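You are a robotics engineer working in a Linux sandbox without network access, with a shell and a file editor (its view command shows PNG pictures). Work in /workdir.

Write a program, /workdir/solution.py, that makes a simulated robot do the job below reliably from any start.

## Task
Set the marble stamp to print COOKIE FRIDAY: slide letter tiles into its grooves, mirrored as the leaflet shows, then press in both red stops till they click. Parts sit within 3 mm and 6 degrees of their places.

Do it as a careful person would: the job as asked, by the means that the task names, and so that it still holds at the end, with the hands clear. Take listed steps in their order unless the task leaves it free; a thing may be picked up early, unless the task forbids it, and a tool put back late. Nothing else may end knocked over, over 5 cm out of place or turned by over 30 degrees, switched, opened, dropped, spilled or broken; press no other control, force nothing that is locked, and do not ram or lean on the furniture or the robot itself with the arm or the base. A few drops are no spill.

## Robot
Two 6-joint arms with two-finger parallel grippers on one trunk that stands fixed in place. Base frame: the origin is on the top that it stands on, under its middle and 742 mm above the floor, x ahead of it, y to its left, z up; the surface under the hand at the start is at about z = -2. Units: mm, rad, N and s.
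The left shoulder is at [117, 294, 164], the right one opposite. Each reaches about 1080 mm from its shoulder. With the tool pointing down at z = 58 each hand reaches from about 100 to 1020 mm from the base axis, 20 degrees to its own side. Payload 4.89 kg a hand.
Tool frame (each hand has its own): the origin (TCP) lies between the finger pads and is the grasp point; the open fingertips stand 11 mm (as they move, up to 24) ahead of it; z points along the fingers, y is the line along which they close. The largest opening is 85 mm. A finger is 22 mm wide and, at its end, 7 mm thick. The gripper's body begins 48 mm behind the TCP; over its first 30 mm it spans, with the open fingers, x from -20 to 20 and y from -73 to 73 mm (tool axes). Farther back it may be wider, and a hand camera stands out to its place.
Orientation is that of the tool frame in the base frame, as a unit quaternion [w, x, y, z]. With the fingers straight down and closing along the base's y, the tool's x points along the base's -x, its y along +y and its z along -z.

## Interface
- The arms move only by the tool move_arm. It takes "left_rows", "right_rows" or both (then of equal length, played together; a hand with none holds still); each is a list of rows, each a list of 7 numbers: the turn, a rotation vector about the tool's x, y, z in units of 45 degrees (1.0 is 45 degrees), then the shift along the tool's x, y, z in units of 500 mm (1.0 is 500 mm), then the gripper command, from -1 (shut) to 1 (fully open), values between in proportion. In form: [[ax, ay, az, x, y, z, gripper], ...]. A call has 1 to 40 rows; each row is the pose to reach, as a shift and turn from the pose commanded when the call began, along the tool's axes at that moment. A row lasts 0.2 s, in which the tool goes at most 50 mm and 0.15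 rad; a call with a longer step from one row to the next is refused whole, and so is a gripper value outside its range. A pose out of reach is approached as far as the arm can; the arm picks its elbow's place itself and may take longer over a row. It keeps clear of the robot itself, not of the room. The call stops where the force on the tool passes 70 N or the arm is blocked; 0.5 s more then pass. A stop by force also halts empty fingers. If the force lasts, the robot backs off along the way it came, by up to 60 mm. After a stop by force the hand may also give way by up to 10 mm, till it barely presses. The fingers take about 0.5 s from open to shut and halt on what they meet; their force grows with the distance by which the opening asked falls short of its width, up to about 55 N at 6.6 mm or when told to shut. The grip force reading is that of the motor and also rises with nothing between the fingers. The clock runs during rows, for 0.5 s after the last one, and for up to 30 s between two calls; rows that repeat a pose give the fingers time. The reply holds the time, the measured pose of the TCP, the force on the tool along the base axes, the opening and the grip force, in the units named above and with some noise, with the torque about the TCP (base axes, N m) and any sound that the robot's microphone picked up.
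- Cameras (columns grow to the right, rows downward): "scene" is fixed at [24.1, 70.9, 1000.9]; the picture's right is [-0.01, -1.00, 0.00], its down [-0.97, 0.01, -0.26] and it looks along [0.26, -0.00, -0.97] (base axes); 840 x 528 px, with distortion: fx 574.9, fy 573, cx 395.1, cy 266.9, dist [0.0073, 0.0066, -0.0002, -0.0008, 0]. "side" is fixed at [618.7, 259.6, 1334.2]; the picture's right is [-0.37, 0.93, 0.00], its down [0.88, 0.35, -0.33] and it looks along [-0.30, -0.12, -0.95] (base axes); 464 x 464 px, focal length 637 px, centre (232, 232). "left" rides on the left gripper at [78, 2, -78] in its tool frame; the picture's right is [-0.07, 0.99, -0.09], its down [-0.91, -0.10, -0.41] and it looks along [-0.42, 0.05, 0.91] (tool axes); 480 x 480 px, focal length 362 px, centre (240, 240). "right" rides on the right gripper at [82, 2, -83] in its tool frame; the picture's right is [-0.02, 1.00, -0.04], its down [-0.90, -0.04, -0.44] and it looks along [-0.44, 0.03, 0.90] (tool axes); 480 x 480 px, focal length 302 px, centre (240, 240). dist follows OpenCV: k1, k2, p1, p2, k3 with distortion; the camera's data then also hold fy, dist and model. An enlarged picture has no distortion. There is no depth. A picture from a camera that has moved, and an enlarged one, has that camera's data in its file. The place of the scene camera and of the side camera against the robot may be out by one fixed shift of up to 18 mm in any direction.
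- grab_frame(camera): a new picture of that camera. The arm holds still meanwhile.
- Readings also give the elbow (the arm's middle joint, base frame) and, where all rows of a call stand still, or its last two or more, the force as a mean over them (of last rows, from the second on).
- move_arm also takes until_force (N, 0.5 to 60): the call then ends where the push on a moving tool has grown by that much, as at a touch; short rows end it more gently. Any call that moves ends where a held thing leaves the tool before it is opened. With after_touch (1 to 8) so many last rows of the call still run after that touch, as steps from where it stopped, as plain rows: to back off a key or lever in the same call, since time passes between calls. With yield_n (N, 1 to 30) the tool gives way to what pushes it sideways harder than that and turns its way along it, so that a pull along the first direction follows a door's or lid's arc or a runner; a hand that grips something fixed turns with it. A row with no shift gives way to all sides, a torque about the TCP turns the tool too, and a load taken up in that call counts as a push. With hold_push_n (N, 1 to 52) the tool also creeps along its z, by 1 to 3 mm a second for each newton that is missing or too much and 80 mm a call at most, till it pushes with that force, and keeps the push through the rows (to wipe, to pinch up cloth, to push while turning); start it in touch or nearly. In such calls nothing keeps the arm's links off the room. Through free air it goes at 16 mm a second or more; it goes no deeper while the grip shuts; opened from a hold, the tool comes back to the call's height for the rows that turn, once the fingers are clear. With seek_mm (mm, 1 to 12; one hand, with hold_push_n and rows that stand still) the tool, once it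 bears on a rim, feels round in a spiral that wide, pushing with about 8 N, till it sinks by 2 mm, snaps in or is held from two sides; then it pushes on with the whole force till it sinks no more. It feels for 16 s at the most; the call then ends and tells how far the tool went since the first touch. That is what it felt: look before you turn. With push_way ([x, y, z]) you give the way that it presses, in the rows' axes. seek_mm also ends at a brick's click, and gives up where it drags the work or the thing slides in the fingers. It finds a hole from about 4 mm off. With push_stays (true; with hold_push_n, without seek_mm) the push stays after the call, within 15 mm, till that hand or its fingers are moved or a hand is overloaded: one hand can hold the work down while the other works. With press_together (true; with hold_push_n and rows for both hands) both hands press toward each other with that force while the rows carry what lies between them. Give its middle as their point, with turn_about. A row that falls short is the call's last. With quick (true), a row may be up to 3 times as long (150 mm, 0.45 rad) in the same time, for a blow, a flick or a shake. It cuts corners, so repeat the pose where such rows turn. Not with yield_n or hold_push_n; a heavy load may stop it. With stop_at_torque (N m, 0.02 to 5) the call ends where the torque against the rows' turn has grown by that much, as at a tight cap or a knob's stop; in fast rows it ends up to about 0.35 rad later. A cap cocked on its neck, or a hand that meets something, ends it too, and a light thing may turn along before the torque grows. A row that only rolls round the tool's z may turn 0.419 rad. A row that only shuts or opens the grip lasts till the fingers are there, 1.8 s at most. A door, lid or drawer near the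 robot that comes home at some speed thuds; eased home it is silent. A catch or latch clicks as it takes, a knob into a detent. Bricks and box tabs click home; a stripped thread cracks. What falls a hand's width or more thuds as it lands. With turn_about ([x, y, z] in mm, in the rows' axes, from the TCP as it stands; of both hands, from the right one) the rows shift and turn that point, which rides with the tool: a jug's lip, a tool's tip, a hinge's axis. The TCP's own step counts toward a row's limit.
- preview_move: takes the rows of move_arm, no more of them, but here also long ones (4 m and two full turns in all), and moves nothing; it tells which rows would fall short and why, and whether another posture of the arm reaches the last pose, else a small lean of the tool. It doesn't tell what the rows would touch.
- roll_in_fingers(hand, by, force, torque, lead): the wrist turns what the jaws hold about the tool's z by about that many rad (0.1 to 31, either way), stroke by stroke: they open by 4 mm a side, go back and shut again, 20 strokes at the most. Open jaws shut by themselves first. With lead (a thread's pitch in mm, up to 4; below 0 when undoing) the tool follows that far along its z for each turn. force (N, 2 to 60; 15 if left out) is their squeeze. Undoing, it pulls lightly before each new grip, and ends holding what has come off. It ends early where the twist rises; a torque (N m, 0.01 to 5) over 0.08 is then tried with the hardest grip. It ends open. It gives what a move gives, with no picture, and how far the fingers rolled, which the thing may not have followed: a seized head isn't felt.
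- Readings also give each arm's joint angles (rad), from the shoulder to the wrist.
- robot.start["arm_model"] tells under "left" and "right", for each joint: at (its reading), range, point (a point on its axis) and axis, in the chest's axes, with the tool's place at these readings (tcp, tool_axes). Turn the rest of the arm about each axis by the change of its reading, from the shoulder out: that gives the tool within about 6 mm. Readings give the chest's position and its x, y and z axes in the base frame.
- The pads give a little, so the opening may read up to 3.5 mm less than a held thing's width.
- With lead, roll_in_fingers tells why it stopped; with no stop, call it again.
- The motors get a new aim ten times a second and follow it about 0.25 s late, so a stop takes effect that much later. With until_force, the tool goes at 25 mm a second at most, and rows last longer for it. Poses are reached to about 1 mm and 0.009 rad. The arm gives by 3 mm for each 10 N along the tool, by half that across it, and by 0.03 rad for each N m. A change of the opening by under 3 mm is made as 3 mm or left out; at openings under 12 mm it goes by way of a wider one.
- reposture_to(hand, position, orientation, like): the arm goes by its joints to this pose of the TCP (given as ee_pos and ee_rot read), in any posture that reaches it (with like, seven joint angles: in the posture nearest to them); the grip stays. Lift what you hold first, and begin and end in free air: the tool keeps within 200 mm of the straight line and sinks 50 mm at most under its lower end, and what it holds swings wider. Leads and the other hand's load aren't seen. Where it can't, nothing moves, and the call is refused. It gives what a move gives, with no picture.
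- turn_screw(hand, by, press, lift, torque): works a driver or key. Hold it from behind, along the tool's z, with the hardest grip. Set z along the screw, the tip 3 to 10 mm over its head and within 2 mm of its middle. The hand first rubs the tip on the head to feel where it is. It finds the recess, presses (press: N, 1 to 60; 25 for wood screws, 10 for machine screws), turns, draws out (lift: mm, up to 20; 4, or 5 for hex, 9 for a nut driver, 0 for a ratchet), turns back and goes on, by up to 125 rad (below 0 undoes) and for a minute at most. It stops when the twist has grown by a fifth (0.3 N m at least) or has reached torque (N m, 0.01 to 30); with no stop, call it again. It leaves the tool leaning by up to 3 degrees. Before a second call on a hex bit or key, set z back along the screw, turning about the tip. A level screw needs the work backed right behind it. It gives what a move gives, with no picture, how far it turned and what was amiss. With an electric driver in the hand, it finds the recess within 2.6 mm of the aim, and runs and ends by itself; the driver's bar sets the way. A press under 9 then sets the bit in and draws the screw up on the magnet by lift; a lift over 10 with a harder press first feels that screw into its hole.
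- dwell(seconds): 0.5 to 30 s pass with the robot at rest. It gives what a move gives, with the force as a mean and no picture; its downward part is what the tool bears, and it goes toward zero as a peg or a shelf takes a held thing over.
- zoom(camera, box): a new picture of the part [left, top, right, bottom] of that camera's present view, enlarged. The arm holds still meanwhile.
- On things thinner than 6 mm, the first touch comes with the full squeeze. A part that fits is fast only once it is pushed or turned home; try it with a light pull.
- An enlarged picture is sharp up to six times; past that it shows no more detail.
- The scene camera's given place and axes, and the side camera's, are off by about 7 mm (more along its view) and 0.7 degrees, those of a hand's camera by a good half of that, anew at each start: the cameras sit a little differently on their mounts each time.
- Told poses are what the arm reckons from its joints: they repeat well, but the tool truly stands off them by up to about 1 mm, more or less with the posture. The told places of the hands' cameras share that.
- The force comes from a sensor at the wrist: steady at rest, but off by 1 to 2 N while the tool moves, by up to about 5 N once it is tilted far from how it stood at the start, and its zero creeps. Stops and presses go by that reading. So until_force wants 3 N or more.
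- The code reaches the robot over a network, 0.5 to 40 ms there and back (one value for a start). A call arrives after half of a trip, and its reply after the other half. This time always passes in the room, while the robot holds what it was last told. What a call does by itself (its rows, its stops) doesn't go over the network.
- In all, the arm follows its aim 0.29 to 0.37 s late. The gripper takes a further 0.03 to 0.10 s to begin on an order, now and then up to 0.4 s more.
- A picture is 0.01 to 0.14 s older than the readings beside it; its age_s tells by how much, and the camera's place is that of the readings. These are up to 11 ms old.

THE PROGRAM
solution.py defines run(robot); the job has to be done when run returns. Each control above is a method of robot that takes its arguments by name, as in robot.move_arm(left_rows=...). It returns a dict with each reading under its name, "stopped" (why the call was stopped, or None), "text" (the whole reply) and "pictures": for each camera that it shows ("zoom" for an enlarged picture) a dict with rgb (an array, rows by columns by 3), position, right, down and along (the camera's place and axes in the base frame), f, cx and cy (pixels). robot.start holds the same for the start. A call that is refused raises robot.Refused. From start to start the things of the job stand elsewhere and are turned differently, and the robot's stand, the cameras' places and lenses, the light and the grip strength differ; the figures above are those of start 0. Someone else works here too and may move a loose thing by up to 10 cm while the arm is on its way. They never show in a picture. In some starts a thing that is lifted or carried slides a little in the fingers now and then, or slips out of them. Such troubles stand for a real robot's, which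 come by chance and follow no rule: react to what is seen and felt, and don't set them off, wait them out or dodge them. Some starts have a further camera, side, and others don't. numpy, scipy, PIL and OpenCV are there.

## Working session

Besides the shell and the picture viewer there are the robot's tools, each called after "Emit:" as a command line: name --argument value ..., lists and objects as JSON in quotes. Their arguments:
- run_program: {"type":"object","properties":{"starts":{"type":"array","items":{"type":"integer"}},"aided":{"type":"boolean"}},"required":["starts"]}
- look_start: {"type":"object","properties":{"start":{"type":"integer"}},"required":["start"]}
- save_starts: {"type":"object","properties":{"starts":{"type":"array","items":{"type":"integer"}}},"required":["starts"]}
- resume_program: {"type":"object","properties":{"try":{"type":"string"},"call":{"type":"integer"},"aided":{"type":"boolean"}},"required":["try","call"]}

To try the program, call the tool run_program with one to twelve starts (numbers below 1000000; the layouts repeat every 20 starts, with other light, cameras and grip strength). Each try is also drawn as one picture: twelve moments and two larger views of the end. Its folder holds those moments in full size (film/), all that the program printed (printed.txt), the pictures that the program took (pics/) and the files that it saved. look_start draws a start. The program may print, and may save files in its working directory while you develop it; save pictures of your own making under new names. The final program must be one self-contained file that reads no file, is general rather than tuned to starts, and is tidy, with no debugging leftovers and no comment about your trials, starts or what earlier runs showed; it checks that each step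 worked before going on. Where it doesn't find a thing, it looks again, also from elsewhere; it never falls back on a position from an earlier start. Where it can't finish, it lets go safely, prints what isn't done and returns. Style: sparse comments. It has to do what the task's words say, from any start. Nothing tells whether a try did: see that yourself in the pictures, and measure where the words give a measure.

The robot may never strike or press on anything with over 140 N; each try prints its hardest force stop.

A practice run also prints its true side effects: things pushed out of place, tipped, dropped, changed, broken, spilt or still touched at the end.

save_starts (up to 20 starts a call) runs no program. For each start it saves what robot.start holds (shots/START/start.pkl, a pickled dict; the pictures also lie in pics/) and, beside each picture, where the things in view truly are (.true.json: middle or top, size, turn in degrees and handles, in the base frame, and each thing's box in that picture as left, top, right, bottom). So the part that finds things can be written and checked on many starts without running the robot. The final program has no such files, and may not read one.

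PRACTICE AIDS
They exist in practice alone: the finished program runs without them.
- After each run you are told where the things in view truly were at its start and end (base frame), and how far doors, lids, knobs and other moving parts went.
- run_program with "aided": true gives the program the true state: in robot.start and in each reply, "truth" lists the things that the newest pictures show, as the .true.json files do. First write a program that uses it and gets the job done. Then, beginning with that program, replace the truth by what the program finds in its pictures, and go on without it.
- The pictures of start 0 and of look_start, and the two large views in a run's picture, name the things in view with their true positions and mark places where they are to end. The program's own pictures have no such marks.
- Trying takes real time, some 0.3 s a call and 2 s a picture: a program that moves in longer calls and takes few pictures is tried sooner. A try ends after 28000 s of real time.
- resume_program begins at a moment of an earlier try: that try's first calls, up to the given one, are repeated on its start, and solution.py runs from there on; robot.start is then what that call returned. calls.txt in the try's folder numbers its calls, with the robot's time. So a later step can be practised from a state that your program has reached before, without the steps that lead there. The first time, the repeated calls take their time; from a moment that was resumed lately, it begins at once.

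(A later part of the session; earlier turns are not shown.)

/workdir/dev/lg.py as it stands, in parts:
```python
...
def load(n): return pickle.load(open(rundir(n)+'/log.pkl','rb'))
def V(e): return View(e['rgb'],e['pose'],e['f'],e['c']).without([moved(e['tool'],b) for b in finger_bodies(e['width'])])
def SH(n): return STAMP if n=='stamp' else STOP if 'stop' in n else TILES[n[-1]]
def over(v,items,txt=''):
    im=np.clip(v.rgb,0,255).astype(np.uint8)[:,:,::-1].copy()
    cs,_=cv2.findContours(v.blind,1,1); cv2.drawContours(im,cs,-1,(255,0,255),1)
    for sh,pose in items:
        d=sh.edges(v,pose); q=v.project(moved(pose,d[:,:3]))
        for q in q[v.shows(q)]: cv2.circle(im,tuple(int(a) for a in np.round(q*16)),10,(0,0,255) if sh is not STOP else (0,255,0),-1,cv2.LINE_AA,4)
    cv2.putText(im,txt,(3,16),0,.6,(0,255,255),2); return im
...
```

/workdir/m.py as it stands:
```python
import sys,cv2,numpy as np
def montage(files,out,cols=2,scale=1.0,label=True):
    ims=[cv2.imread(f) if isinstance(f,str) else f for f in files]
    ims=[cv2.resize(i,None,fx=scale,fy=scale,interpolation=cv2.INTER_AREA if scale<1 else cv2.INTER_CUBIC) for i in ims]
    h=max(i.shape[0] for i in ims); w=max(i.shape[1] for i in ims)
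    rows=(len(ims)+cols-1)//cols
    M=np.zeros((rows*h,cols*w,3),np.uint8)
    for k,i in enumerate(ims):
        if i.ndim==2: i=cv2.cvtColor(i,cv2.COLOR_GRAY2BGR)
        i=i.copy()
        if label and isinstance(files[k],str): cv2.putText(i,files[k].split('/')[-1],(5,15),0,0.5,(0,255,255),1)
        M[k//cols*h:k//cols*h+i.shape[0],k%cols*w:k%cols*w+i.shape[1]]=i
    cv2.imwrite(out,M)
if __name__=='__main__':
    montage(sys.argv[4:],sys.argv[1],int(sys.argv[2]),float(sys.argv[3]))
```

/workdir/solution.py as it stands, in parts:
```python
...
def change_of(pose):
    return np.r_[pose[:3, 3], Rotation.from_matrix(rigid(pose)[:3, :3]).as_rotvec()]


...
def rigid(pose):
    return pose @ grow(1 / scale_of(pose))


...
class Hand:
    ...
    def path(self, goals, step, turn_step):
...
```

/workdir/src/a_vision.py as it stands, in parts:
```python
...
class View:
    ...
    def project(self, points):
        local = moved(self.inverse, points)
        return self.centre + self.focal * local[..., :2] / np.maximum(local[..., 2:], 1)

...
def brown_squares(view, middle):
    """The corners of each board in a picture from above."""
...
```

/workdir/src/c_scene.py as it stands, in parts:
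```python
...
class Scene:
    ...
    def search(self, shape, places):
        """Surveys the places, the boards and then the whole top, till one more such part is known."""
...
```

Emit:
run_program --starts '[1,4,5,6,7,10,11,12]'

```text
start 1: the program ran to its end; ended at 537 s after 361 calls; force stops 0; side effects: none; picture: runs/019_start1/film.png
truly, at the start (base frame, mm): letter e tile middle [262.0, -303.0, 19.0], turned 13.0 degrees; letter i tile middle [271.0, 177.0, 19.0], turned -131.0 degrees; letter k tile middle [319.0, -202.0, 19.0], turned -49.0 degrees; letter o tile middle [312.0, -257.0, 19.0], turned 174.0 degrees; letter o tile middle [325.0, 290.0, 19.0], turned 99.0 degrees; letter c tile middle [306.0, 259.0, 19.0], turned -110.0 degrees; letter y tile middle [373.0, 304.0, 19.0], turned -85.0 degrees; letter a tile middle [304.0, 199.0, 19.0], turned -171.0 degrees; letter d tile middle [366.0, -224.0, 19.0], turned 97.0 degrees; letter i tile middle [321.0, -330.0, 19.0], turned 68.0 degrees; letter r tile middle [381.0, -276.0, 19.0], turned 93.0 degrees; letter f tile middle [344.0, 197.0, 19.0], turned 26.0 degrees; red stop middle [261.0, -264.0, 16.0], turned 89.0 degrees; red stop middle [255.0, 234.0, 16.0], turned -143.0 degrees; cookie stamp leaflet middle [560.0, 8.0, 122.0], turned -101.0 degrees; marble cookie stamp middle [353.0, -60.0, 14.0], turned -101.0 degrees
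truly, at the end (base frame, mm): letter e tile middle [387.0, 2.0, 36.0], turned -101.0 degrees; letter i tile middle [384.0, -14.0, 36.0], turned -101.0 degrees; letter k tile middle [381.0, -30.0, 36.0], turned -101.0 degrees; letter o tile middle [377.0, -47.0, 36.0], turned 79.0 degrees; letter o tile middle [374.0, -63.0, 36.0], turned 79.0 degrees; letter c tile middle [371.0, -80.0, 36.0], turned -101.0 degrees; letter y tile middle [347.0, 10.0, 36.0], turned -101.0 degrees; letter a tile middle [343.0, -6.0, 36.0], turned -101.0 degrees; letter d tile middle [340.0, -22.0, 36.0], turned -101.0 degrees; letter i tile middle [337.0, -39.0, 36.0], turned 79.0 degrees; letter r tile middle [334.0, -55.0, 36.0], turned -101.0 degrees; letter f tile middle [330.0, -71.0, 36.0], turned -101.0 degrees; red stop middle [368.0, -97.0, 33.0], turned 46.0 degrees; red stop middle [327.0, -89.0, 33.0], turned 158.0 degrees
Done: all tiles are set and both stops have clicked.

start 4: the program ran to its end; ended at 65 s after 50 calls; force stops 0; side effects: none; picture: runs/019_start4/film.png
truly, at the start (base frame, mm): letter e tile middle [258.0, -280.0, 21.0], turned -64.0 degrees; letter i tile middle [258.0, 346.0, 21.0], turned 128.0 degrees; letter k tile middle [156.0, -262.0, 21.0], turned -121.0 degrees; letter o tile middle [216.0, -222.0, 21.0], turned 48.0 degrees; letter o tile middle [239.0, 250.0, 21.0], turned -94.0 degrees; letter c tile middle [209.0, -282.0, 21.0], turned -73.0 degrees; letter y tile middle [308.0, -183.0, 21.0], turned -91.0 degrees; letter a tile middle [249.0, -143.0, 21.0], turned 73.0 degrees; letter d tile middle [188.0, 247.0, 21.0], turned -69.0 degrees; letter i tile middle [235.0, 307.0, 21.0], turned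 160.0 degrees; letter r tile middle [283.0, 301.0, 21.0], turned 64.0 degrees; letter f tile middle [313.0, 330.0, 21.0], turned -165.0 degrees; red stop middle [192.0, 288.0, 18.0], turned 76.0 degrees; red stop middle [181.0, -208.0, 18.0], turned -132.0 degrees; cookie stamp leaflet middle [490.0, 13.0, 126.0], turned -95.0 degrees; letter t tile middle [301.0, 235.0, 21.0], turned -89.0 degrees
truly, at the end (base frame, mm): letter e tile middle [258.0, -280.0, 21.0], turned -64.0 degrees; letter i tile middle [258.0, 346.0, 21.0], turned 128.0 degrees; letter k tile middle [156.0, -262.0, 21.0], turned -121.0 degrees; letter o tile middle [216.0, -222.0, 21.0], turned 48.0 degrees; letter o tile middle [239.0, 250.0, 21.0], turned -94.0 degrees; letter c tile middle [209.0, -282.0, 21.0], turned -73.0 degrees; letter y tile middle [308.0, -183.0, 21.0], turned -91.0 degrees; letter a tile middle [249.0, -143.0, 21.0], turned 73.0 degrees; letter d tile middle [188.0, 247.0, 21.0], turned -69.0 degrees; letter i tile middle [235.0, 307.0, 21.0], turned 160.0 degrees; letter r tile middle [283.0, 301.0, 21.0], turned 64.0 degrees; letter f tile middle [313.0, 330.0, 21.0], turned -165.0 degrees; red stop middle [192.0, 288.0, 18.0], turned 76.0 degrees; red stop middle [181.0, -208.0, 18.0], turned -132.0 degrees
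Stopped: the right hand did not get there (stopped in row 12 (right hand): the arm was blocked; the commanded pose is now the measured one)
Not done: tile E, tile I, tile K, tile O, tile O, tile C, tile Y, tile A, tile D, tile I, tile R, tile F, red stop, red stop
[49] TROUBLE from_above<survey the right hand did not get there (stopped in row 12 (right hand): the arm was blocked; the commande

start 5: the program ran to its end; ended at 705 s after 471 calls; force stops 0; side effects: stamp block was pushed out of place; picture: runs/019_start5/film.png
truly, at the start (base frame, mm): letter e tile middle [368.0, -256.0, 14.0], turned -47.0 degrees; letter i tile middle [200.0, 189.0, 14.0], turned 53.0 degrees; letter k tile middle [431.0, -305.0, 14.0], turned -160.0 degrees; letter o tile middle [312.0, 156.0, 14.0], turned -123.0 degrees; letter o tile middle [307.0, -378.0, 14.0], turned 99.0 degrees; letter c tile middle [252.0, 241.0, 14.0], turned -150.0 degrees; letter y tile middle [326.0, 283.0, 14.0], turned 50.0 degrees; letter a tile middle [252.0, 278.0, 14.0], turned 95.0 degrees; letter d tile middle [431.0, -246.0, 14.0], turned -84.0 degrees; letter i tile middle [347.0, -364.0, 14.0], turned -47.0 degrees; letter r tile middle [376.0, -311.0, 14.0], turned 69.0 degrees; letter f tile middle [259.0, 167.0, 14.0], turned 27.0 degrees; red stop middle [306.0, -314.0, 11.0], turned -113.0 degrees; red stop middle [200.0, 236.0, 11.0], turned 34.0 degrees; cookie stamp leaflet middle [564.0, 35.0, 117.0], turned -86.0 degrees; salt drum middle [575.0, -497.0, 83.0], turned 99.0 degrees
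truly, at the end (base frame, mm): letter e tile middle [368.0, 180.0, 31.0], turned -99.0 degrees; letter i tile middle [365.0, 164.0, 31.0], turned 81.0 degrees; letter k tile middle [363.0, 148.0, 31.0], turned -99.0 degrees; letter o tile middle [360.0, 131.0, 31.0], turned -99.0 degrees; letter o tile middle [357.0, 115.0, 31.0], turned 81.0 degrees; letter c tile middle [355.0, 99.0, 31.0], turned -99.0 degrees; letter y tile middle [327.0, 187.0, 31.0], turned -99.0 degrees; letter a tile middle [325.0, 170.0, 31.0], turned -98.0 degrees; letter d tile middle [322.0, 154.0, 31.0], turned -98.0 degrees; letter i tile middle [320.0, 138.0, 31.0], turned -98.0 degrees; letter r tile middle [318.0, 121.0, 31.0], turned -98.0 degrees; letter f tile middle [315.0, 105.0, 31.0], turned -98.0 degrees; red stop middle [312.0, 87.0, 28.0], turned -143.0 degrees; red stop middle [353.0, 81.0, 28.0], turned 40.0 degrees
Done: all tiles are set and both stops have clicked.
wide fits [103]
[68] TROUBLE carry<advance the right hand did not get there (stopped in row 12 (right hand): the held thing left the tool; the com
[215] TROUBLE confirm<take the tile Y is not where it was
[272] TROUBLE check<slide the tile A is not in its place
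[345] TROUBLE carry<advance the right hand did not get there (stopped in row 21 (right hand): the held thing left the tool; the co
[381] TROUBLE confirm<take the tile F is not where it was

start 6: the program ran to its end; ended at 555 s after 378 calls; force stops 0; side effects: none; picture: runs/019_start6/film.png
truly, at the start (base frame, mm): letter e tile middle [343.0, 278.0, 24.0], turned -93.0 degrees; letter i tile middle [351.0, 354.0, 24.0], turned -91.0 degrees; letter k tile middle [329.0, 226.0, 24.0], turned -132.0 degrees; letter o tile middle [261.0, -295.0, 24.0], turned 97.0 degrees; letter o tile middle [229.0, -166.0, 24.0], turned 160.0 degrees; letter c tile middle [389.0, 277.0, 24.0], turned -28.0 degrees; letter y tile middle [299.0, -190.0, 24.0], turned -112.0 degrees; letter a tile middle [289.0, 276.0, 24.0], turned -174.0 degrees; letter d tile middle [410.0, 330.0, 24.0], turned 123.0 degrees; letter i tile middle [155.0, -285.0, 24.0], turned -175.0 degrees; letter r tile middle [206.0, -270.0, 24.0], turned -143.0 degrees; letter f tile middle [237.0, -244.0, 24.0], turned 98.0 degrees; red stop middle [296.0, 312.0, 21.0], turned 30.0 degrees; red stop middle [182.0, -215.0, 21.0], turned -75.0 degrees; cookie stamp leaflet middle [553.0, 7.0, 125.0], turned -98.0 degrees; letter t tile middle [393.0, 232.0, 24.0], turned -103.0 degrees
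truly, at the end (base frame, mm): letter e tile middle [368.0, 87.0, 42.0], turned -90.0 degrees; letter i tile middle [368.0, 70.0, 42.0], turned -90.0 degrees; letter k tile middle [369.0, 52.0, 42.0], turned -90.0 degrees; letter o tile middle [369.0, 18.0, 42.0], turned 90.0 degrees; letter o tile middle [368.0, 35.0, 42.0], turned -90.0 degrees; letter c tile middle [369.0, 0.0, 42.0], turned -90.0 degrees; letter y tile middle [326.0, 87.0, 42.0], turned -90.0 degrees; letter a tile middle [326.0, 70.0, 42.0], turned -90.0 degrees; letter d tile middle [326.0, 52.0, 42.0], turned -90.0 degrees; letter i tile middle [326.0, 35.0, 42.0], turned -90.0 degrees; letter r tile middle [326.0, 17.0, 42.0], turned -90.0 degrees; letter f tile middle [326.0, 0.0, 42.0], turned -90.0 degrees; red stop middle [326.0, -19.0, 38.0], turned 14.0 degrees; red stop middle [369.0, -19.0, 38.0], turned -63.0 degrees
Done: all tiles are set and both stops have clicked.

start 7: the program ran to its end; ended at 150 s after 110 calls; force stops 0; side effects: none; picture: runs/019_start7/film.png
truly, at the start (base frame, mm): letter e tile middle [352.0, -259.0, 24.0], turned -19.0 degrees; letter i tile middle [343.0, -357.0, 24.0], turned -83.0 degrees; letter k tile middle [264.0, -374.0, 24.0], turned 121.0 degrees; letter o tile middle [399.0, 208.0, 24.0], turned -38.0 degrees; letter o tile middle [293.0, 181.0, 24.0], turned -114.0 degrees; letter c tile middle [386.0, -362.0, 24.0], turned -145.0 degrees; letter y tile middle [415.0, -255.0, 24.0], turned -136.0 degrees; letter a tile middle [355.0, 254.0, 24.0], turned 20.0 degrees; letter d tile middle [436.0, 246.0, 24.0], turned -107.0 degrees; letter i tile middle [362.0, 137.0, 24.0], turned 146.0 degrees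; letter r tile middle [341.0, -300.0, 24.0], turned 37.0 degrees; letter f tile middle [351.0, 197.0, 24.0], turned -174.0 degrees; red stop middle [306.0, 224.0, 20.0], turned -168.0 degrees; red stop middle [278.0, -305.0, 20.0], turned -53.0 degrees; cookie stamp leaflet middle [618.0, -9.0, 123.0], turned -97.0 degrees; letter t tile middle [409.0, 148.0, 24.0], turned -100.0 degrees
truly, at the end (base frame, mm): letter e tile middle [448.0, -4.0, 41.0], turned -127.0 degrees; letter i tile middle [343.0, -357.0, 24.0], turned -83.0 degrees; letter k tile middle [303.0, -360.0, 24.0], turned 123.0 degrees; letter o tile middle [399.0, 208.0, 24.0], turned -38.0 degrees; letter o tile middle [293.0, 181.0, 24.0], turned -114.0 degrees; letter c tile middle [386.0, -362.0, 24.0], turned -145.0 degrees; letter y tile middle [415.0, -255.0, 24.0], turned -136.0 degrees; letter a tile middle [355.0, 254.0, 24.0], turned 20.0 degrees; letter d tile middle [436.0, 246.0, 24.0], turned -107.0 degrees; letter i tile middle [437.0, -18.0, 41.0], turned 53.0 degrees; letter r tile middle [341.0, -300.0, 24.0], turned 37.0 degrees; letter f tile middle [351.0, 197.0, 24.0], turned -174.0 degrees; red stop middle [306.0, 224.0, 20.0], turned -168.0 degrees; red stop middle [278.0, -305.0, 20.0], turned -53.0 degrees; second letter board middle [334.0, -314.0, 6.0], turned -98.0 degrees; letter u tile middle [286.0, -249.0, 24.0], turned -98.0 degrees
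Stopped: the left hand did not get there (None)
While drawing back: the left hand did not get there (None)
Not done: tile K, tile O, tile O, tile C, tile Y, tile A, tile D, tile I, tile R, tile F, red stop, red stop
[106] TROUBLE confirm<take the tile K is not where it was
[109] TROUBLE park<make_way the left hand did not get there (None)
[110] TROUBLE park<withdraw the left hand did not get there (None)

start 10: the program ran to its end; ended at 555 s after 358 calls; force stops 0; side effects: none; picture: runs/019_start10/film.png
truly, at the start (base frame, mm): letter e tile middle [300.0, 237.0, 24.0], turned 99.0 degrees; letter i tile middle [322.0, 154.0, 24.0], turned -155.0 degrees; letter k tile middle [298.0, 308.0, 24.0], turned 101.0 degrees; letter o tile middle [370.0, 249.0, 24.0], turned 9.0 degrees; letter o tile middle [349.0, -381.0, 24.0], turned -137.0 degrees; letter c tile middle [412.0, -394.0, 24.0], turned -7.0 degrees; letter y tile middle [421.0, -283.0, 24.0], turned 73.0 degrees; letter a tile middle [350.0, -297.0, 24.0], turned 149.0 degrees; letter d tile middle [382.0, 293.0, 24.0], turned 85.0 degrees; letter i tile middle [253.0, 181.0, 24.0], turned -78.0 degrees; letter r tile middle [282.0, -364.0, 24.0], turned 42.0 degrees; letter f tile middle [374.0, -260.0, 24.0], turned -161.0 degrees; red stop middle [254.0, 224.0, 21.0], turned 10.0 degrees; red stop middle [305.0, -296.0, 21.0], turned 9.0 degrees; cookie stamp leaflet middle [604.0, 67.0, 125.0], turned -96.0 degrees; salt drum middle [356.0, 459.0, 91.0], turned 3.0 degrees
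truly, at the end (base frame, mm): letter e tile middle [407.0, 66.0, 43.0], turned -103.0 degrees; letter i tile middle [403.0, 48.0, 43.0], turned -103.0 degrees; letter k tile middle [399.0, 31.0, 43.0], turned -103.0 degrees; letter o tile middle [396.0, 13.0, 43.0], turned 77.0 degrees; letter o tile middle [391.0, -5.0, 43.0], turned -103.0 degrees; letter c tile middle [387.0, -22.0, 43.0], turned -103.0 degrees; letter y tile middle [364.0, 76.0, 43.0], turned -103.0 degrees; letter a tile middle [360.0, 58.0, 43.0], turned -103.0 degrees; letter d tile middle [356.0, 41.0, 43.0], turned -103.0 degrees; letter i tile middle [352.0, 23.0, 43.0], turned -103.0 degrees; letter r tile middle [348.0, 5.0, 43.0], turned -103.0 degrees; letter f tile middle [344.0, -12.0, 43.0], turned -104.0 degrees; red stop middle [383.0, -41.0, 39.0], turned -49.0 degrees; red stop middle [339.0, -31.0, 39.0], turned 3.0 degrees; salt drum middle [356.0, 459.0, 91.0], turned 3.0 degrees
Done: all tiles are set and both stops have clicked.
wide fits [69, 74]

start 11: the program ran to its end; ended at 660 s after 485 calls; force stops 0; side effects: none; picture: runs/019_start11/film.png
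truly, at the start (base frame, mm): letter e tile middle [215.0, 365.0, 15.0], turned 3.0 degrees; letter i tile middle [227.0, -184.0, 15.0], turned -115.0 degrees; letter k tile middle [139.0, -268.0, 15.0], turned -145.0 degrees; letter o tile middle [213.0, -235.0, 15.0], turned 72.0 degrees; letter o tile middle [169.0, 238.0, 15.0], turned -93.0 degrees; letter c tile middle [177.0, -286.0, 15.0], turned 98.0 degrees; letter y tile middle [283.0, -173.0, 15.0], turned 22.0 degrees; letter a tile middle [221.0, 289.0, 15.0], turned 124.0 degrees; letter d tile middle [301.0, 329.0, 15.0], turned 59.0 degrees; letter i tile middle [232.0, -289.0, 15.0], turned -122.0 degrees; letter r tile middle [214.0, 234.0, 15.0], turned -89.0 degrees; letter f tile middle [271.0, 303.0, 15.0], turned -52.0 degrees; red stop middle [181.0, 286.0, 12.0], turned 23.0 degrees; red stop middle [152.0, -215.0, 12.0], turned 157.0 degrees; cookie stamp leaflet middle [434.0, -1.0, 117.0], turned -92.0 degrees; salt drum middle [338.0, -499.0, 85.0], turned -80.0 degrees
truly, at the end (base frame, mm): letter e tile middle [281.0, 139.0, 32.0], turned -93.0 degrees; letter i tile middle [280.0, 122.0, 32.0], turned -93.0 degrees; letter k tile middle [279.0, 106.0, 32.0], turned -93.0 degrees; letter o tile middle [277.0, 72.0, 32.0], turned 87.0 degrees; letter o tile middle [278.0, 89.0, 32.0], turned -93.0 degrees; letter c tile middle [277.0, 55.0, 32.0], turned -93.0 degrees; letter y tile middle [241.0, 141.0, 32.0], turned -93.0 degrees; letter a tile middle [239.0, 124.0, 32.0], turned -93.0 degrees; letter d tile middle [238.0, 108.0, 32.0], turned -93.0 degrees; letter i tile middle [238.0, 91.0, 32.0], turned -93.0 degrees; letter r tile middle [237.0, 75.0, 32.0], turned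 -93.0 degrees; letter f tile middle [236.0, 58.0, 32.0], turned -93.0 degrees; red stop middle [276.0, 38.0, 29.0], turned -29.0 degrees; red stop middle [235.0, 40.0, 29.0], turned 166.0 degrees
Done: all tiles are set and both stops have clicked.
[305] TROUBLE confirm<take the tile I is not where it was

start 12: the program ran to its end; ended at 606 s after 414 calls; force stops 0; side effects: none; picture: runs/019_start12/film.png
truly, at the start (base frame, mm): letter e tile middle [238.0, 243.0, 20.0], turned -150.0 degrees; letter i tile middle [323.0, -330.0, 20.0], turned 7.0 degrees; letter k tile middle [371.0, -299.0, 20.0], turned 78.0 degrees; letter o tile middle [422.0, -238.0, 20.0], turned 5.0 degrees; letter o tile middle [343.0, -218.0, 20.0], turned 145.0 degrees; letter c tile middle [204.0, 220.0, 20.0], turned -16.0 degrees; letter y tile middle [367.0, -143.0, 20.0], turned 49.0 degrees; letter a tile middle [273.0, 265.0, 20.0], turned 26.0 degrees; letter d tile middle [276.0, 347.0, 20.0], turned 69.0 degrees; letter i tile middle [302.0, -200.0, 20.0], turned -48.0 degrees; letter r tile middle [221.0, 285.0, 20.0], turned -47.0 degrees; letter f tile middle [212.0, 333.0, 20.0], turned -139.0 degrees; red stop middle [179.0, 278.0, 17.0], turned 89.0 degrees; red stop middle [293.0, -264.0, 17.0], turned 158.0 degrees; cookie stamp leaflet middle [562.0, 12.0, 120.0], turned -83.0 degrees; letter l tile middle [383.0, -204.0, 20.0], turned -56.0 degrees
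truly, at the end (base frame, mm): letter e tile middle [320.0, 128.0, 37.0], turned -68.0 degrees; letter i tile middle [302.0, 67.0, 37.0], turned 112.0 degrees; letter k tile middle [333.0, 98.0, 37.0], turned -68.0 degrees; letter o tile middle [346.0, 67.0, 37.0], turned -68.0 degrees; letter o tile middle [339.0, 83.0, 37.0], turned 112.0 degrees; letter c tile middle [353.0, 51.0, 37.0], turned -67.0 degrees; letter y tile middle [283.0, 113.0, 37.0], turned -67.0 degrees; letter a tile middle [289.0, 98.0, 37.0], turned -67.0 degrees; letter d tile middle [295.0, 82.0, 37.0], turned -67.0 degrees; letter i tile middle [326.0, 113.0, 37.0], turned -68.0 degrees; letter r tile middle [308.0, 52.0, 37.0], turned -68.0 degrees; letter f tile middle [315.0, 36.0, 37.0], turned -68.0 degrees; red stop middle [359.0, 36.0, 34.0], turned 98.0 degrees; red stop middle [321.0, 20.0, 34.0], turned 125.0 degrees
Done: all tiles are set and both stops have clicked.
wide fits [39]
[285] TROUBLE carry<advance the right hand did not get there (stopped in row 8 (right hand): the held thing left the tool; the com
```

```bash
cd /workdir && tail -22 runs/019_start4/trace.txt | grep -v note | cut -c1-260; echo; tail -8 runs/019_start7/trace.txt | cut -c1-260; grep -n "mv l" runs/019_start7/trace.txt | tail -4 | cut -c1-200; tail -4 runs/019_start7/calls.txt | cut -c1-400
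```

```text
[31] fit 7 calibrate<prepare stamp sup 0.94 d [-0.05  0.04 -0.27] [0.3 0.1 0. ] -> [269.2  14.9  34.6] -102.9
[31] recon [267.68  17.32  34.9 ] yaw -102.66 s 0.9642 lean [0. 0.] [[4.4, -0.9, 2.8, -0.2, 3.2, -6.8], [0.2, 2.7, -1.8, -0.3, 4.8, -1.6]] worst 0.55
[33] mv r calibrate<prepare t 43.2 [349.1  19.5 286.6] e [ 0.21 -0.32  0.35] [-0. -3.  3.] F [-0.5, -0.7, 0.1] M [0.09, -0.06, -0.02] w 85.2  
[34] fit 8 calibrate<prepare stamp sup 0.87 d [ 1.03 -0.27  0.  ] [0. 0. 0.] -> [267.2  16.4  34.9] -102.6
[34] fit 8 calibrate<prepare stamp sup 0.91 d [-0.15 -0.03 -0.34] [-0.8 -0.4  0.1] -> [267.2  16.5  34.6] -102.5
[34] recon [267.68  17.31  34.9 ] yaw -102.73 s 0.9645 lean [0. 0.] [[4.5, -0.9, 2.7, -0.2, 2.7, -5.5], [2.7, 2.7, -1.5, -1.1, -2.7, -2.5]] worst 0.64
[36] mv r calibrate<prepare t 45.3 [269.1  53.1 140.5] e [ 0.12  0.18 -0.13] [ 1. -4.  3.] F [-0.1, -0.8, 0.0] M [0.13, -0.01, 0.01] w 85.2  
[37] fit 9 calibrate<prepare stamp sup 0.74 d [ 0.25 -0.85  0.  ] [0. 0. 0.] -> [266.8  17.3  34.9] -102.7
[37] fit 9 calibrate<prepare stamp sup 0.75 d [-0.1  -0.01  0.14] [ 0.2 -0.2  0. ] -> [266.8  17.4  35. ] -102.7
[37] recon [267.68  17.32  34.9 ] yaw -102.71 s 0.9638 lean [0. 0.] [[4.5, -0.9, 2.9, -0.1, 2.9, -6.0], [2.2, 2.0, -1.1, -3.0, -1.8, -2.6]] worst 0.77
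[40] mv r calibrate<prepare t 51.7 [266.3  15.1 286.6] e [-0.03  0.02 -0.25] [ 1.  4. -3.] F [0.1, 0.0, 0.1] M [0.01, 0.0, -0.02] w 85.2  
[41] fit 10 calibrate<prepare stamp sup 0.84 d [-0.11 -1.08  0.  ] [ 0.  0. -0.] -> [266.7  17.7  34.9] -102.7
[41] fit 10 calibrate<prepare stamp sup 0.97 d [-0.07  0.05 -1.04] [ 0.4 -1.3 -0.1] -> [266.7  17.7  33.9] -102.8
[41] recon [267.52  17.34  34.9 ] yaw -102.71 s 0.9628 lean [0. 0.] [[4.5, -1.0, 3.2, -0.1, 2.9, -5.9], [2.2, 2.7, -1.1, -1.4, -0.9, -2.3]] worst 0.92
[43] mv r calibrate<prepare t 53.9 [266.1 -18.5 140.5] e [-0.13 -0.22  0.27] [ 1.  4. -3.] F [-0.2, -0.3, 0.3] M [0.04, -0.02, 0.0] w 85.2  
[44] fit 11 calibrate<prepare stamp sup 0.88 d [-0.07 -0.15  0.  ] [ 0.   0.  -0.1] -> [267.4  17.4  34.9] -102.8
[44] fit 11 calibrate<prepare stamp sup 0.91 d [-0.3   0.03 -0.18] [-0.2 -0.7 -0. ] -> [267.5  17.7  34.7] -102.8
[44] recon [267.52  17.35  34.9 ] yaw -102.74 s 0.9633 lean [0. 0.] [[4.5, -1.0, 3.0, -0.1, 2.7, -5.4], [1.9, 3.5, -1.3, 1.2, 0.1, -1.9]] worst 0.98
[46] mv r from_above<find_boards t 59.9 [ 268.7 -188.7  436.6] e [-0.47  0.65 -1.15] [3. 2. 4.] F [-0.3, -0.4, -0.1] M [0.07, 0.02, 0.0] w 85.2  
[49] mv r from_above<survey t 62.9 [ 578.8 -136.3  346.6] e [ 5.16  3.01 -0.34] [ 0. -4. -7.] F [-0.6, -0.6, 0.2] M [0.11, -0.05, -0.01] w 85.2 stopped in row 12 (right hand): the arm was blocked; the commanded pose is now the measured one 
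[49] TROUBLE from_above<survey the right hand did not get there (stopped in row 12 (right hand): the arm was blocked; the commanded pose is now the measured one)
[50] mv r park<withdraw t 65.2 [ 445.  -286.1  470. ] e [ 0.2   0.03 -1.  ] [-4.  6.  4.] F [0.7, 0.0, 0.3] M [0.0, 0.11, -0.02] w 85.2  

[106] exam confirm<take tile L 0.19 [ 274.04 -382.86   13.25] yaw 115.54 s 1.0119 lean [0. 0.]
[106] TROUBLE confirm<take the tile K is not where it was
[107] mv l let_go<recover t 146.8 [ 265.4 -376.2   73.9] e [-0.47  0.75  0.02] [-2. -1. -0.] F [-0.7, 0.0, -0.1] M [-0.01, -0.09, 0.01] w 25.6  
[108] mv l let_go<recover t 147.7 [ 265.4 -376.2  113.9] e [-0.46 -0.04 -0.28] [-3. -2. -0.] F [-0.6, -0.6, -0.7] M [0.09, -0.1, -0.01] w 25.6  
[109] mv l park<make_way t 149.1 [445.2 285.9 470. ] e [ 179.3  -662.17  212.6 ] [  -2.   -4. 1027.] F [0.2, 0.2, -0.1] M [-0.03, 0.02, 0.0] w 25.6  
[109] TROUBLE park<make_way the left hand did not get there (None)
[110] mv l park<withdraw t 149.9 [445.2 285.9 470. ] e [ 179.4  -662.27  213.6 ] [  -2.   -2. 1027.] F [0.1, 0.2, -0.3] M [-0.03, 0.01, 0.01] w 25.6  
[110] TROUBLE park<withdraw the left hand did not get there (None)
142:[107] mv l let_go<recover t 146.8 [ 265.4 -376.2   73.9] e [-0.47  0.75  0.02] [-2. -1. -0.] F [-0.7, 0.0, -0.1] M [-0.01, -0.09, 0.01] w 25.6  
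143:[108] mv l let_go<recover t 147.7 [ 265.4 -376.2  113.9] e [-0.46 -0.04 -0.28] [-3. -2. -0.] F [-0.6, -0.6, -0.7] M [0.09, -0.1, -0.01] w 25.6  
144:[109] mv l park<make_way t 149.1 [445.2 285.9 470. ] e [ 179.3  -662.17  212.6 ] [  -2.   -4. 1027.] F [0.2, 0.2, -0.1] M [-0.03, 0.02, 0.0] w 25.6  
146:[110] mv l park<withdraw t 149.9 [445.2 285.9 470. ] e [ 179.4  -662.27  213.6 ] [  -2.   -2. 1027.] F [0.1, 0.2, -0.3] M [-0.03, 0.01, 0.01] w 25.6  
107 146.8 s move_arm
108 147.7 s move_arm
109 149.1 s move_arm
110 149.9 s move_arm
```

```bash
cd /workdir && awk -F'[][]' '$2>=247 && $2<=300' runs/019_start5/trace.txt | grep -v "note \|identify" | cut -c1-200
```

```text
[247] short choose<advance left hand would fall short: row 8 (row 8: the arm would meet the robot's body; short by 5.0 mm and 0.0 rad; another posture of the arm reaches the last pose)
[248] plan seatings left cost 0.2 [-2.1  0.  33.6] False lean 0.00
[250] mv l take<advance t 360.8 [252.6 276.6  64.3] e [ 0.2  -0.13 -0.11] [1. 4. 4.] F [0.2, 0.2, -0.2] M [-0.03, 0.02, 0.01] w 24.3  
[251] fit 63 confirm<take tile A sup 0.99 d [ 0.52  0.18 -0.11] [0.  0.  0.2] -> [252.2 277.9   4. ] 94.8
[251] exam confirm<take tile A 0.96 [252.23 277.93   4.01] yaw 94.83 s 0.9571 lean [0. 0.]
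[252] mv l take<advance t 363.5 [252.4 275.9  36.2] e [-0.19 -0.82 -1.72] [ 3.  3. -2.] F [-0.1, 0.8, -0.1] M [-0.12, -0.03, 0.0] w 24.3  
[253] mv l close<take t 364.8 [252.4 275.9  36.2] e [-0.19 -0.82 -1.72] [ 3.  3. -2.] F [0.2, 0.6, 0.3] M [-0.1, -0.01, 0.0] w 17.6  
[255] mv l carry<advance t 373.7 [296.8 -39.6  70.6] e [ 0.1   0.32 -2.14] [-4.  2. -3.] F [-0.2, 0.3, -0.2] M [-0.05, -0.05, 0.0] w 17.6  
[256] fit 64 carry<advance tile A sup 0.77 d [-0.97 -0.62 -0.64] [ 0.  -0.2 -0. ] -> [296.5 -40.4  39.9] -95.0
[257] fit 65 track_stamp<carry stamp sup 0.94 d [-0.35  0.16  0.  ] [0.  0.  0.1] -> [322.9  21.8  26.9] -95.0
[258] mv l lower<advance t 375.6 [297.6 -40.4  61.6] e [ 0.15  0.19 -1.47] [-5. -2. -1.] F [0.4, 0.3, 0.7] M [-0.07, 0.05, 0.01] w 17.6  
[259] mv l lower<advance t 377.2 [297.6 -40.4  57.3] e [ 0.12 -0.21 -1.77] [-5. -2. -1.] F [0.1, -0.2, 0.3] M [0.01, -0.01, -0.01] w 17.6  
[260] mv l lower<advance t 378.1 [297.6 -40.4  54.3] e [ 0.14  0.09 -1.94] [-5. -2. -1.] F [0.0, 0.7, 0.1] M [-0.1, -0.02, 0.0] w 17.6  
[261] mv l release<lower t 379.4 [297.6 -40.4  54.3] e [ 0.14  0.09 -1.84] [-5. -2. -1.] F [-0.2, 0.7, 0.3] M [-0.1, -0.04, 0.0] w 24.3  
[262] mv l advance<fill t 380.2 [296.5 -45.3  53.3] e [ 0.33 -0.26 -1.77] [-4.  2. -1.] F [0.6, 0.3, -0.5] M [-0.04, 0.08, -0.01] w 24.3  
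[263] mv l close<advance t 381.5 [296.5 -45.3  53.3] e [ 0.33 -0.26 -1.87] [-4.  2. -1.] F [0.8, 0.0, 0.6] M [-0.02, 0.01, -0.02] w 17.6  
[264] mv l slide<advance t 383.8 [298.1 -27.7  54.7] e [ 0.19 -0.19 -0.97] [-3.  0. -1.] F [-0.5, -1.0, -3.9] M [0.0, -0.06, -0.01] w 17.6  
[265] fit 66 track_stamp<slide stamp sup 0.72 d [1.38 0.17 0.  ] [ 0.   0.  -1.5] -> [323.   20.4  26.9] -96.6
[266] mv l slide<advance t 387.3 [307.4  63.5  54.7] e [-0.13  0.02 -0.87] [-4. -4.  1.] F [0.0, -0.8, -3.8] M [-0.14, -0.19, -0.04] w 17.6  
[267] mv l release<slide t 388.6 [307.4  63.5  54.7] e [-0.24 -0.07 -1.67] [-4. -4.  1.] F [-0.6, 0.0, -0.5] M [-0.01, -0.13, -0.02] w 24.3  
[268] mv l slide<advance t 390.0 [307.4  63.5 114.7] e [ 0.1   0.3  -1.67] [ 3. -0.  1.] F [0.4, -0.2, -0.7] M [0.0, 0.03, -0.02] w 24.3  
[269] fit 67 track_stamp<check stamp sup 0.45 d [-0.26 -1.97  0.  ] [ 0.   0.  -2.4] -> [321.1  20.9  26.9] -98.9
[271] mv l from_above<check t 393.2 [351.2 -28.6 210.6] e [ 0.02 -0.22 -1.07] [-3.  1. -1.] F [1.0, -0.4, 0.0] M [0.05, 0.12, 0.03] w 85.1  
[272] fit 68 track_stamp<check stamp sup 0.19 d [ 0.8  -0.31  0.  ] [ 0.   0.  -0.8] -> [322.6  19.6  26.9] -97.4
[272] TROUBLE check<slide the tile A is not in its place
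[273] mv l let_go<recover t 394.5 [351.2 -28.6 210.6] e [ 0.1  -0.15 -0.96] [-2.  1. -1.] F [1.0, -0.4, -0.2] M [0.07, 0.11, 0.03] w 85.1  
[274] mv l let_go<recover t 395.4 [356.2 -36.2 249.6] e [ 0.49 -0.14 -0.93] [-2.  1. -1.] F [0.4, -0.8, -0.5] M [0.13, 0.04, -0.01] w 85.1  
[276] mv l from_above<find_stamp t 397.4 [351.7 -29.4 450.6] e [ 0.56  0.23 -1.05] [-1.  1.  2.] F [0.7, -0.7, 0.2] M [0.1, 0.04, 0.01] w 85.1  
[278] fit 70 track_stamp<find_stamp stamp sup 0.15 d [-0.51 -0.04  0.  ] [ 0.  0. -1.] -> [323.   20.9  26.9] -97.6
[279] fit 71 find_stamp<recover stamp sup 0.62 d [ 2.53 -0.24  0.  ] [ 0.   0.  -0.3] -> [337.8 118.8  26.9] 80.7
[279] fit 71 find_stamp<recover stamp sup 0.89 d [-4.39  0.2   0.  ] [ 0.   0.  -0.2] -> [338.1 120.6  26.9] -99.2
[280] mv l park<make_way t 404.6 [444.9 286.  470. ] e [-0.1  0.5 -1.3] [ 4. -4.  0.] F [0.0, -0.2, -0.2] M [0.03, -0.03, -0.01] w 85.1  
[282] mv r from_above<survey t 408.1 [427.2  -3.7 336.6] e [-0.08  0.3   0.61] [1. 2. 1.] F [0.7, -0.8, -0.3] M [0.08, 0.11, -0.03] w 85.1  
[284] mv r from_above<survey t 409.8 [338.3  61.  336.6] e [ 0.07 -0.17  0.44] [1. 2. 1.] F [0.8, 0.0, -0.4] M [-0.02, 0.14, -0.01] w 85.1  
[285] === fill tile A
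[286] mv r park<make_way t 413.6 [ 444.9 -286.   470. ] e [ 0.8  -0.45  0.4 ] [-6.  0.  2.] F [0.2, 0.4, -0.9] M [-0.06, 0.06, 0.0] w 85.1  
[287] plan pushes left cost 0.0 [ 4.2  0.  33.6] False lean 0.00
[288] mv l take<advance t 418.9 [309.   63.2  81.3] e [ 0.01 -0.46 -0.97] [-0. -3. -0.] F [-0.1, 0.0, 0.7] M [-0.02, -0.03, 0.0] w 24.0  
[289] fit 74 confirm<take tile A sup 0.90 d [ 0.35 -0.11 -0.48] [0.  0.  0.7] -> [307.7  66.   20.7] -97.0
[289] exam confirm<take tile A 0.87 [307.66  65.96  20.68] yaw -96.98 s 0.9571 lean [0. 0.]
[290] mv l take<advance t 421.6 [307.2  62.   52.8] e [ 0.06  0.42 -0.35] [ 3. -3.  4.] F [0.7, -0.2, 0.0] M [0.01, 0.08, 0.0] w 24.0  
[291] mv l close<take t 422.8 [307.2  62.   52.8] e [ 0.06  0.42 -0.45] [-0. -3.  4.] F [0.7, -0.4, 0.4] M [0.03, 0.07, -0.01] w 17.6  
[292] mv l slide<advance t 425.1 [310.6  78.9  52.8] e [-0.32 -0.22 -0.59] [-0. -3.  0.] F [0.3, 0.2, 0.4] M [-0.03, 0.0, -0.01] w 17.6  
[293] fit 75 track_stamp<slide stamp sup 0.60 d [-0.56 -0.77  0.  ] [0.  0.  0.4] -> [337.4 121.3  26.9] -98.8
[294] mv l slide<advance t 428.4 [323.5 165.1  52.8] e [-0.37  0.65 -1.09] [ 3. -0. -1.] F [-0.1, -2.8, -0.2] M [0.04, 0.03, 0.01] w 17.6  
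[295] mv l release<slide t 429.7 [323.5 165.1  52.8] e [ 0.36  0.13 -0.79] [ 3. -0. -1.] F [0.4, -0.9, 0.3] M [0.13, 0.02, -0.01] w 24.3  
[296] mv l slide<advance t 431.1 [323.5 165.1 112.8] e [ 0.05  0.08 -0.89] [ 3. -0. -1.] F [-0.7, 0.3, -0.6] M [-0.04, -0.11, -0.02] w 24.3  
[297] fit 76 track_stamp<check stamp sup 0.74 d [ 0.02 -0.08  0.  ] [ 0.   0.  -0.1] -> [337.3 121.3  26.9] -99.0
[297] fit 76 misfit<check tile A sup 0.72 d [-0.11 -0.06  0.  ] [0.  0.  0.7] -> [324.  168.6  21.2] -98.3
[297] exam misfit<check tile A 0.83 [324.01 168.59  21.16] yaw -98.29 s 0.9571 lean [0. 0.]
[297] fit 76 misfit<check tile A sup 0.73 d [-0.1  -0.07  0.  ] [0.  0.  5.6] -> [324.  168.6  21.2] -98.4
[297] exam misfit<check tile A 0.83 [324.01 168.58  21.16] yaw -98.37 s 0.9571 lean [0. 0.]
[297] seat tile A A 0.83 [-0.12 -0.07  0.01]
[297] === fill tile D
[298] mv l park<make_way t 435.6 [444.9 286.  470. ] e [-0.1  0.  -1.5] [2. 0. 2.] F [-0.8, -0.4, -0.7] M [0.03, -0.14, -0.02] w 24.3  
[299] plan seatings right cost 0.2 [ 2.1  0.  33.6] True lean 0.00
[300] mv r take<advance t 440.9 [ 432.5 -247.8   64.3] e [-0.05  0.23  0.39] [-0.  3.  1.] F [-0.1, 0.0, 0.2] M [0.01, 0.01, -0.01] w 23.7  
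```

```bash
cd /workdir && grep -n -i "push" dev/old_c_job.py dev/base0.py runs/00*/solution.py | head; OMP_NUM_THREADS=1 python3 - <<'EOF'
import sys; sys.path.insert(0,'dev')
from lg import *
ims=[]
for run,idx in (('19/5',[66,103]),('19/10',[69,74]),('19/12',[39]),('19/4',[12])):
    L=load(run)
    for i in idx:
        e=L[i]; F=e['fits']; v=V(e)
        for f in F:
            d=change_of(inv(rigid(F[0]['start']))@rigid(f['pose'])); print(run,i,f['name'],'%.2f'%f['support'],d[:3].round(1),np.degrees(d[3:]).round(1))
        F=[max(F,key=lambda f:f['support'])] if F else []
        ims.append(over(v,[(SH(f['name']),f['pose']) for f in F],'%s %d'%(run,i)))
montage(ims,'v/a.png',3,.9)
EOF
```

```text
runs/007_start0/solution.py:66:    R.go(R.cp - [0, 0, 8], say=False); R.go(hold=10, hold_push_n=3); R.go(hold=3); R.go(R.cp + [0, 0, 10], hold=3)
19/5 66 stamp 0.72 [1.4 0.2 0. ] [ 0.   0.  -1.5]
19/5 103 tile F 0.85 [-1.2 -0.5 -0.4] [ 0.1 -0.1 -0.1]
19/5 103 tile F 0.84 [ 0.4 -0.5 -0.4] [ 0.  -6.9  0. ]
19/5 103 tile F 0.84 [-1.5 -0.5  0.4] [ 0.   9.8 -0. ]
19/5 103 tile F 0.85 [ 0.4 -0.5 -0.3] [ 0.  -7.3  0. ]
19/10 69 tile R 0.81 [ 1.2 -0.3 -0.7] [0.  0.2 0.1]
19/10 69 tile R 0.93 [-0.2 -0.1 -3.2] [ 0.  -0.6 -0. ]
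19/10 69 tile R 0.71 [ 0.6  1.  -0.7] [-0.1  6.2  0. ]
19/10 69 tile R 0.82 [ 1.2 -0.1 -2.5] [-0.  -9.9 -0. ]
19/10 74 tile F 0.82 [ 1.4  0.  -0.6] [ 0.   0.1 -0.1]
19/10 74 tile F 0.99 [ 0.6  0.  -2.1] [-0.  -0.6  0. ]
19/10 74 tile F 0.91 [ 1.4 -0.   0.3] [-0.   6.2  0. ]
19/10 74 tile F 0.89 [ 1.2  0.1 -2.9] [ -0.  -10.8  -0. ]
19/12 39 tile O 0.94 [-1.2  0.6 -0.7] [-0.1 -0.2  0.1]
19/12 39 tile O 0.94 [-0.5  0.6 -1.7] [-0.1 -0.2 -0. ]
19/12 39 tile O 0.80 [-3.2  0.3 -1.3] [-0.  21.5  0. ]
19/12 39 tile O 0.78 [-0.5  0.4  1.7] [  0.  -10.9   0. ]
```

View /workdir/v/a.png

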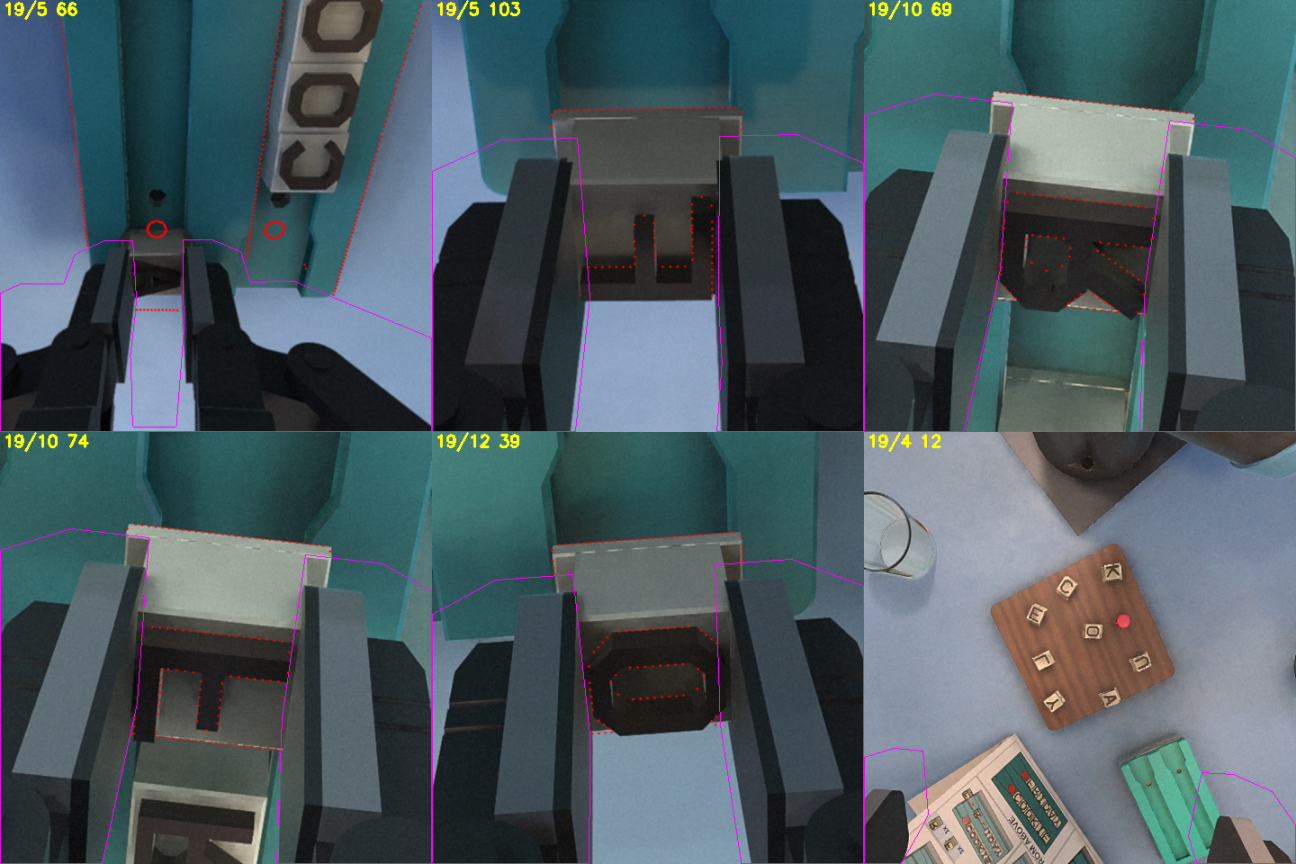

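```bash
cd /workdir && OMP_NUM_THREADS=1 python3 - <<'EOF'
import sys,re; sys.path.insert(0,'dev')
from lg import *
for d in sorted(glob.glob('runs/01[89]_*')):
    T=open(d+'/trace.txt').read().split('\n'); F=[]
    for k,t in enumerate(T):
        if 'release<slide' in t:
            g=lambda t:np.array(eval(re.search(r'F (\[.*?\])',t).group(1)))
            F.append(norm((g(T[k-1])-g(t))[:2]))
    L=pickle.load(open(d+'/log.pkl','rb')); o=[]
    for e in L:
        if 'find_boards' in e['who']:
            v=V(e); rgb=cv2.GaussianBlur(v.rgb,(0,0),2); r=(rgb[...,0]-3)/np.maximum(rgb[...,1:].max(2),1)
            for b in brown_squares(v,e['point']):
                m=cv2.fillConvexPoly(np.zeros(r.shape,np.uint8),v.project(b).astype(np.int32),1)>0
                o.append('%.2f/%.2f d%d %dx%d'%(*np.percentile(r[m],(25,50)),norm(b.mean(0)-e['point']),norm(b[0]-b[1]),norm(b[1]-b[2])))
    print(d[5:],np.sort(F).round(1),o)
EOF
```

```text
018_start13 [0.3 0.3 0.4 1.1 1.4 1.6 1.7 1.9 2.2 2.3 2.5 2.9] ['1.22/1.25 d65 189x189', '1.21/1.27 d39 189x191']
018_start14 [0.3 0.7 1.2 1.7 2.  2.6 3.  3.2 3.3 3.4 4.3 5.6] ['1.13/1.17 d92 169x170']
018_start2 [0.1 0.4 0.7 0.8 0.9 1.  1.8 2.2 2.5 2.8 2.8 3.3] ['1.13/1.17 d46 171x170', '1.17/1.23 d13 172x172']
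018_start8 [0.6 1.1 1.1 1.4 1.6 2.1 2.2 2.4 3.  3.4 4.1 5.3] ['1.15/1.19 d52 189x189', '1.25/1.29 d28 192x192']
019_start1 [0.1 0.2 0.4 0.5 0.6 0.8 1.1 1.2 1.4 1.7 1.9 2. ] ['1.14/1.16 d43 172x171', '1.14/1.17 d52 173x172']
019_start10 [0.4 0.5 1.1 1.1 1.1 1.3 2.2 2.2 2.7 2.7 2.8 4.7] ['1.16/1.20 d78 186x188', '1.32/1.36 d30 191x190']
019_start11 [0.2 0.3 1.4 1.4 1.6 1.6 1.6 1.6 2.1 3.  3.  3.7] ['1.14/1.19 d57 172x172', '1.20/1.26 d38 174x175']
019_start12 [0.2 0.2 0.3 1.2 1.3 1.5 1.6 1.7 1.8 2.2 2.2 2.6] ['1.25/1.33 d74 176x174', '1.23/1.30 d60 175x176']
019_start4 [] ['0.93/1.10 d291 218x128', '1.34/1.41 d13 177x177']
019_start5 [0.7 0.9 0.9 1.  1.  1.1 1.2 1.3 1.4 1.7 2.  2.1 2.7] ['1.34/1.41 d113 175x176', '1.23/1.31 d41 173x173']
019_start6 [0.1 0.5 1.2 2.  2.1 2.2 2.6 2.8 2.8 4.5 4.7 4.9] ['1.24/1.29 d71 184x183', '1.31/1.37 d55 184x184']
019_start7 [0.6 3.1] ['1.26/1.30 d28 185x185', '1.24/1.28 d16 184x184']
```

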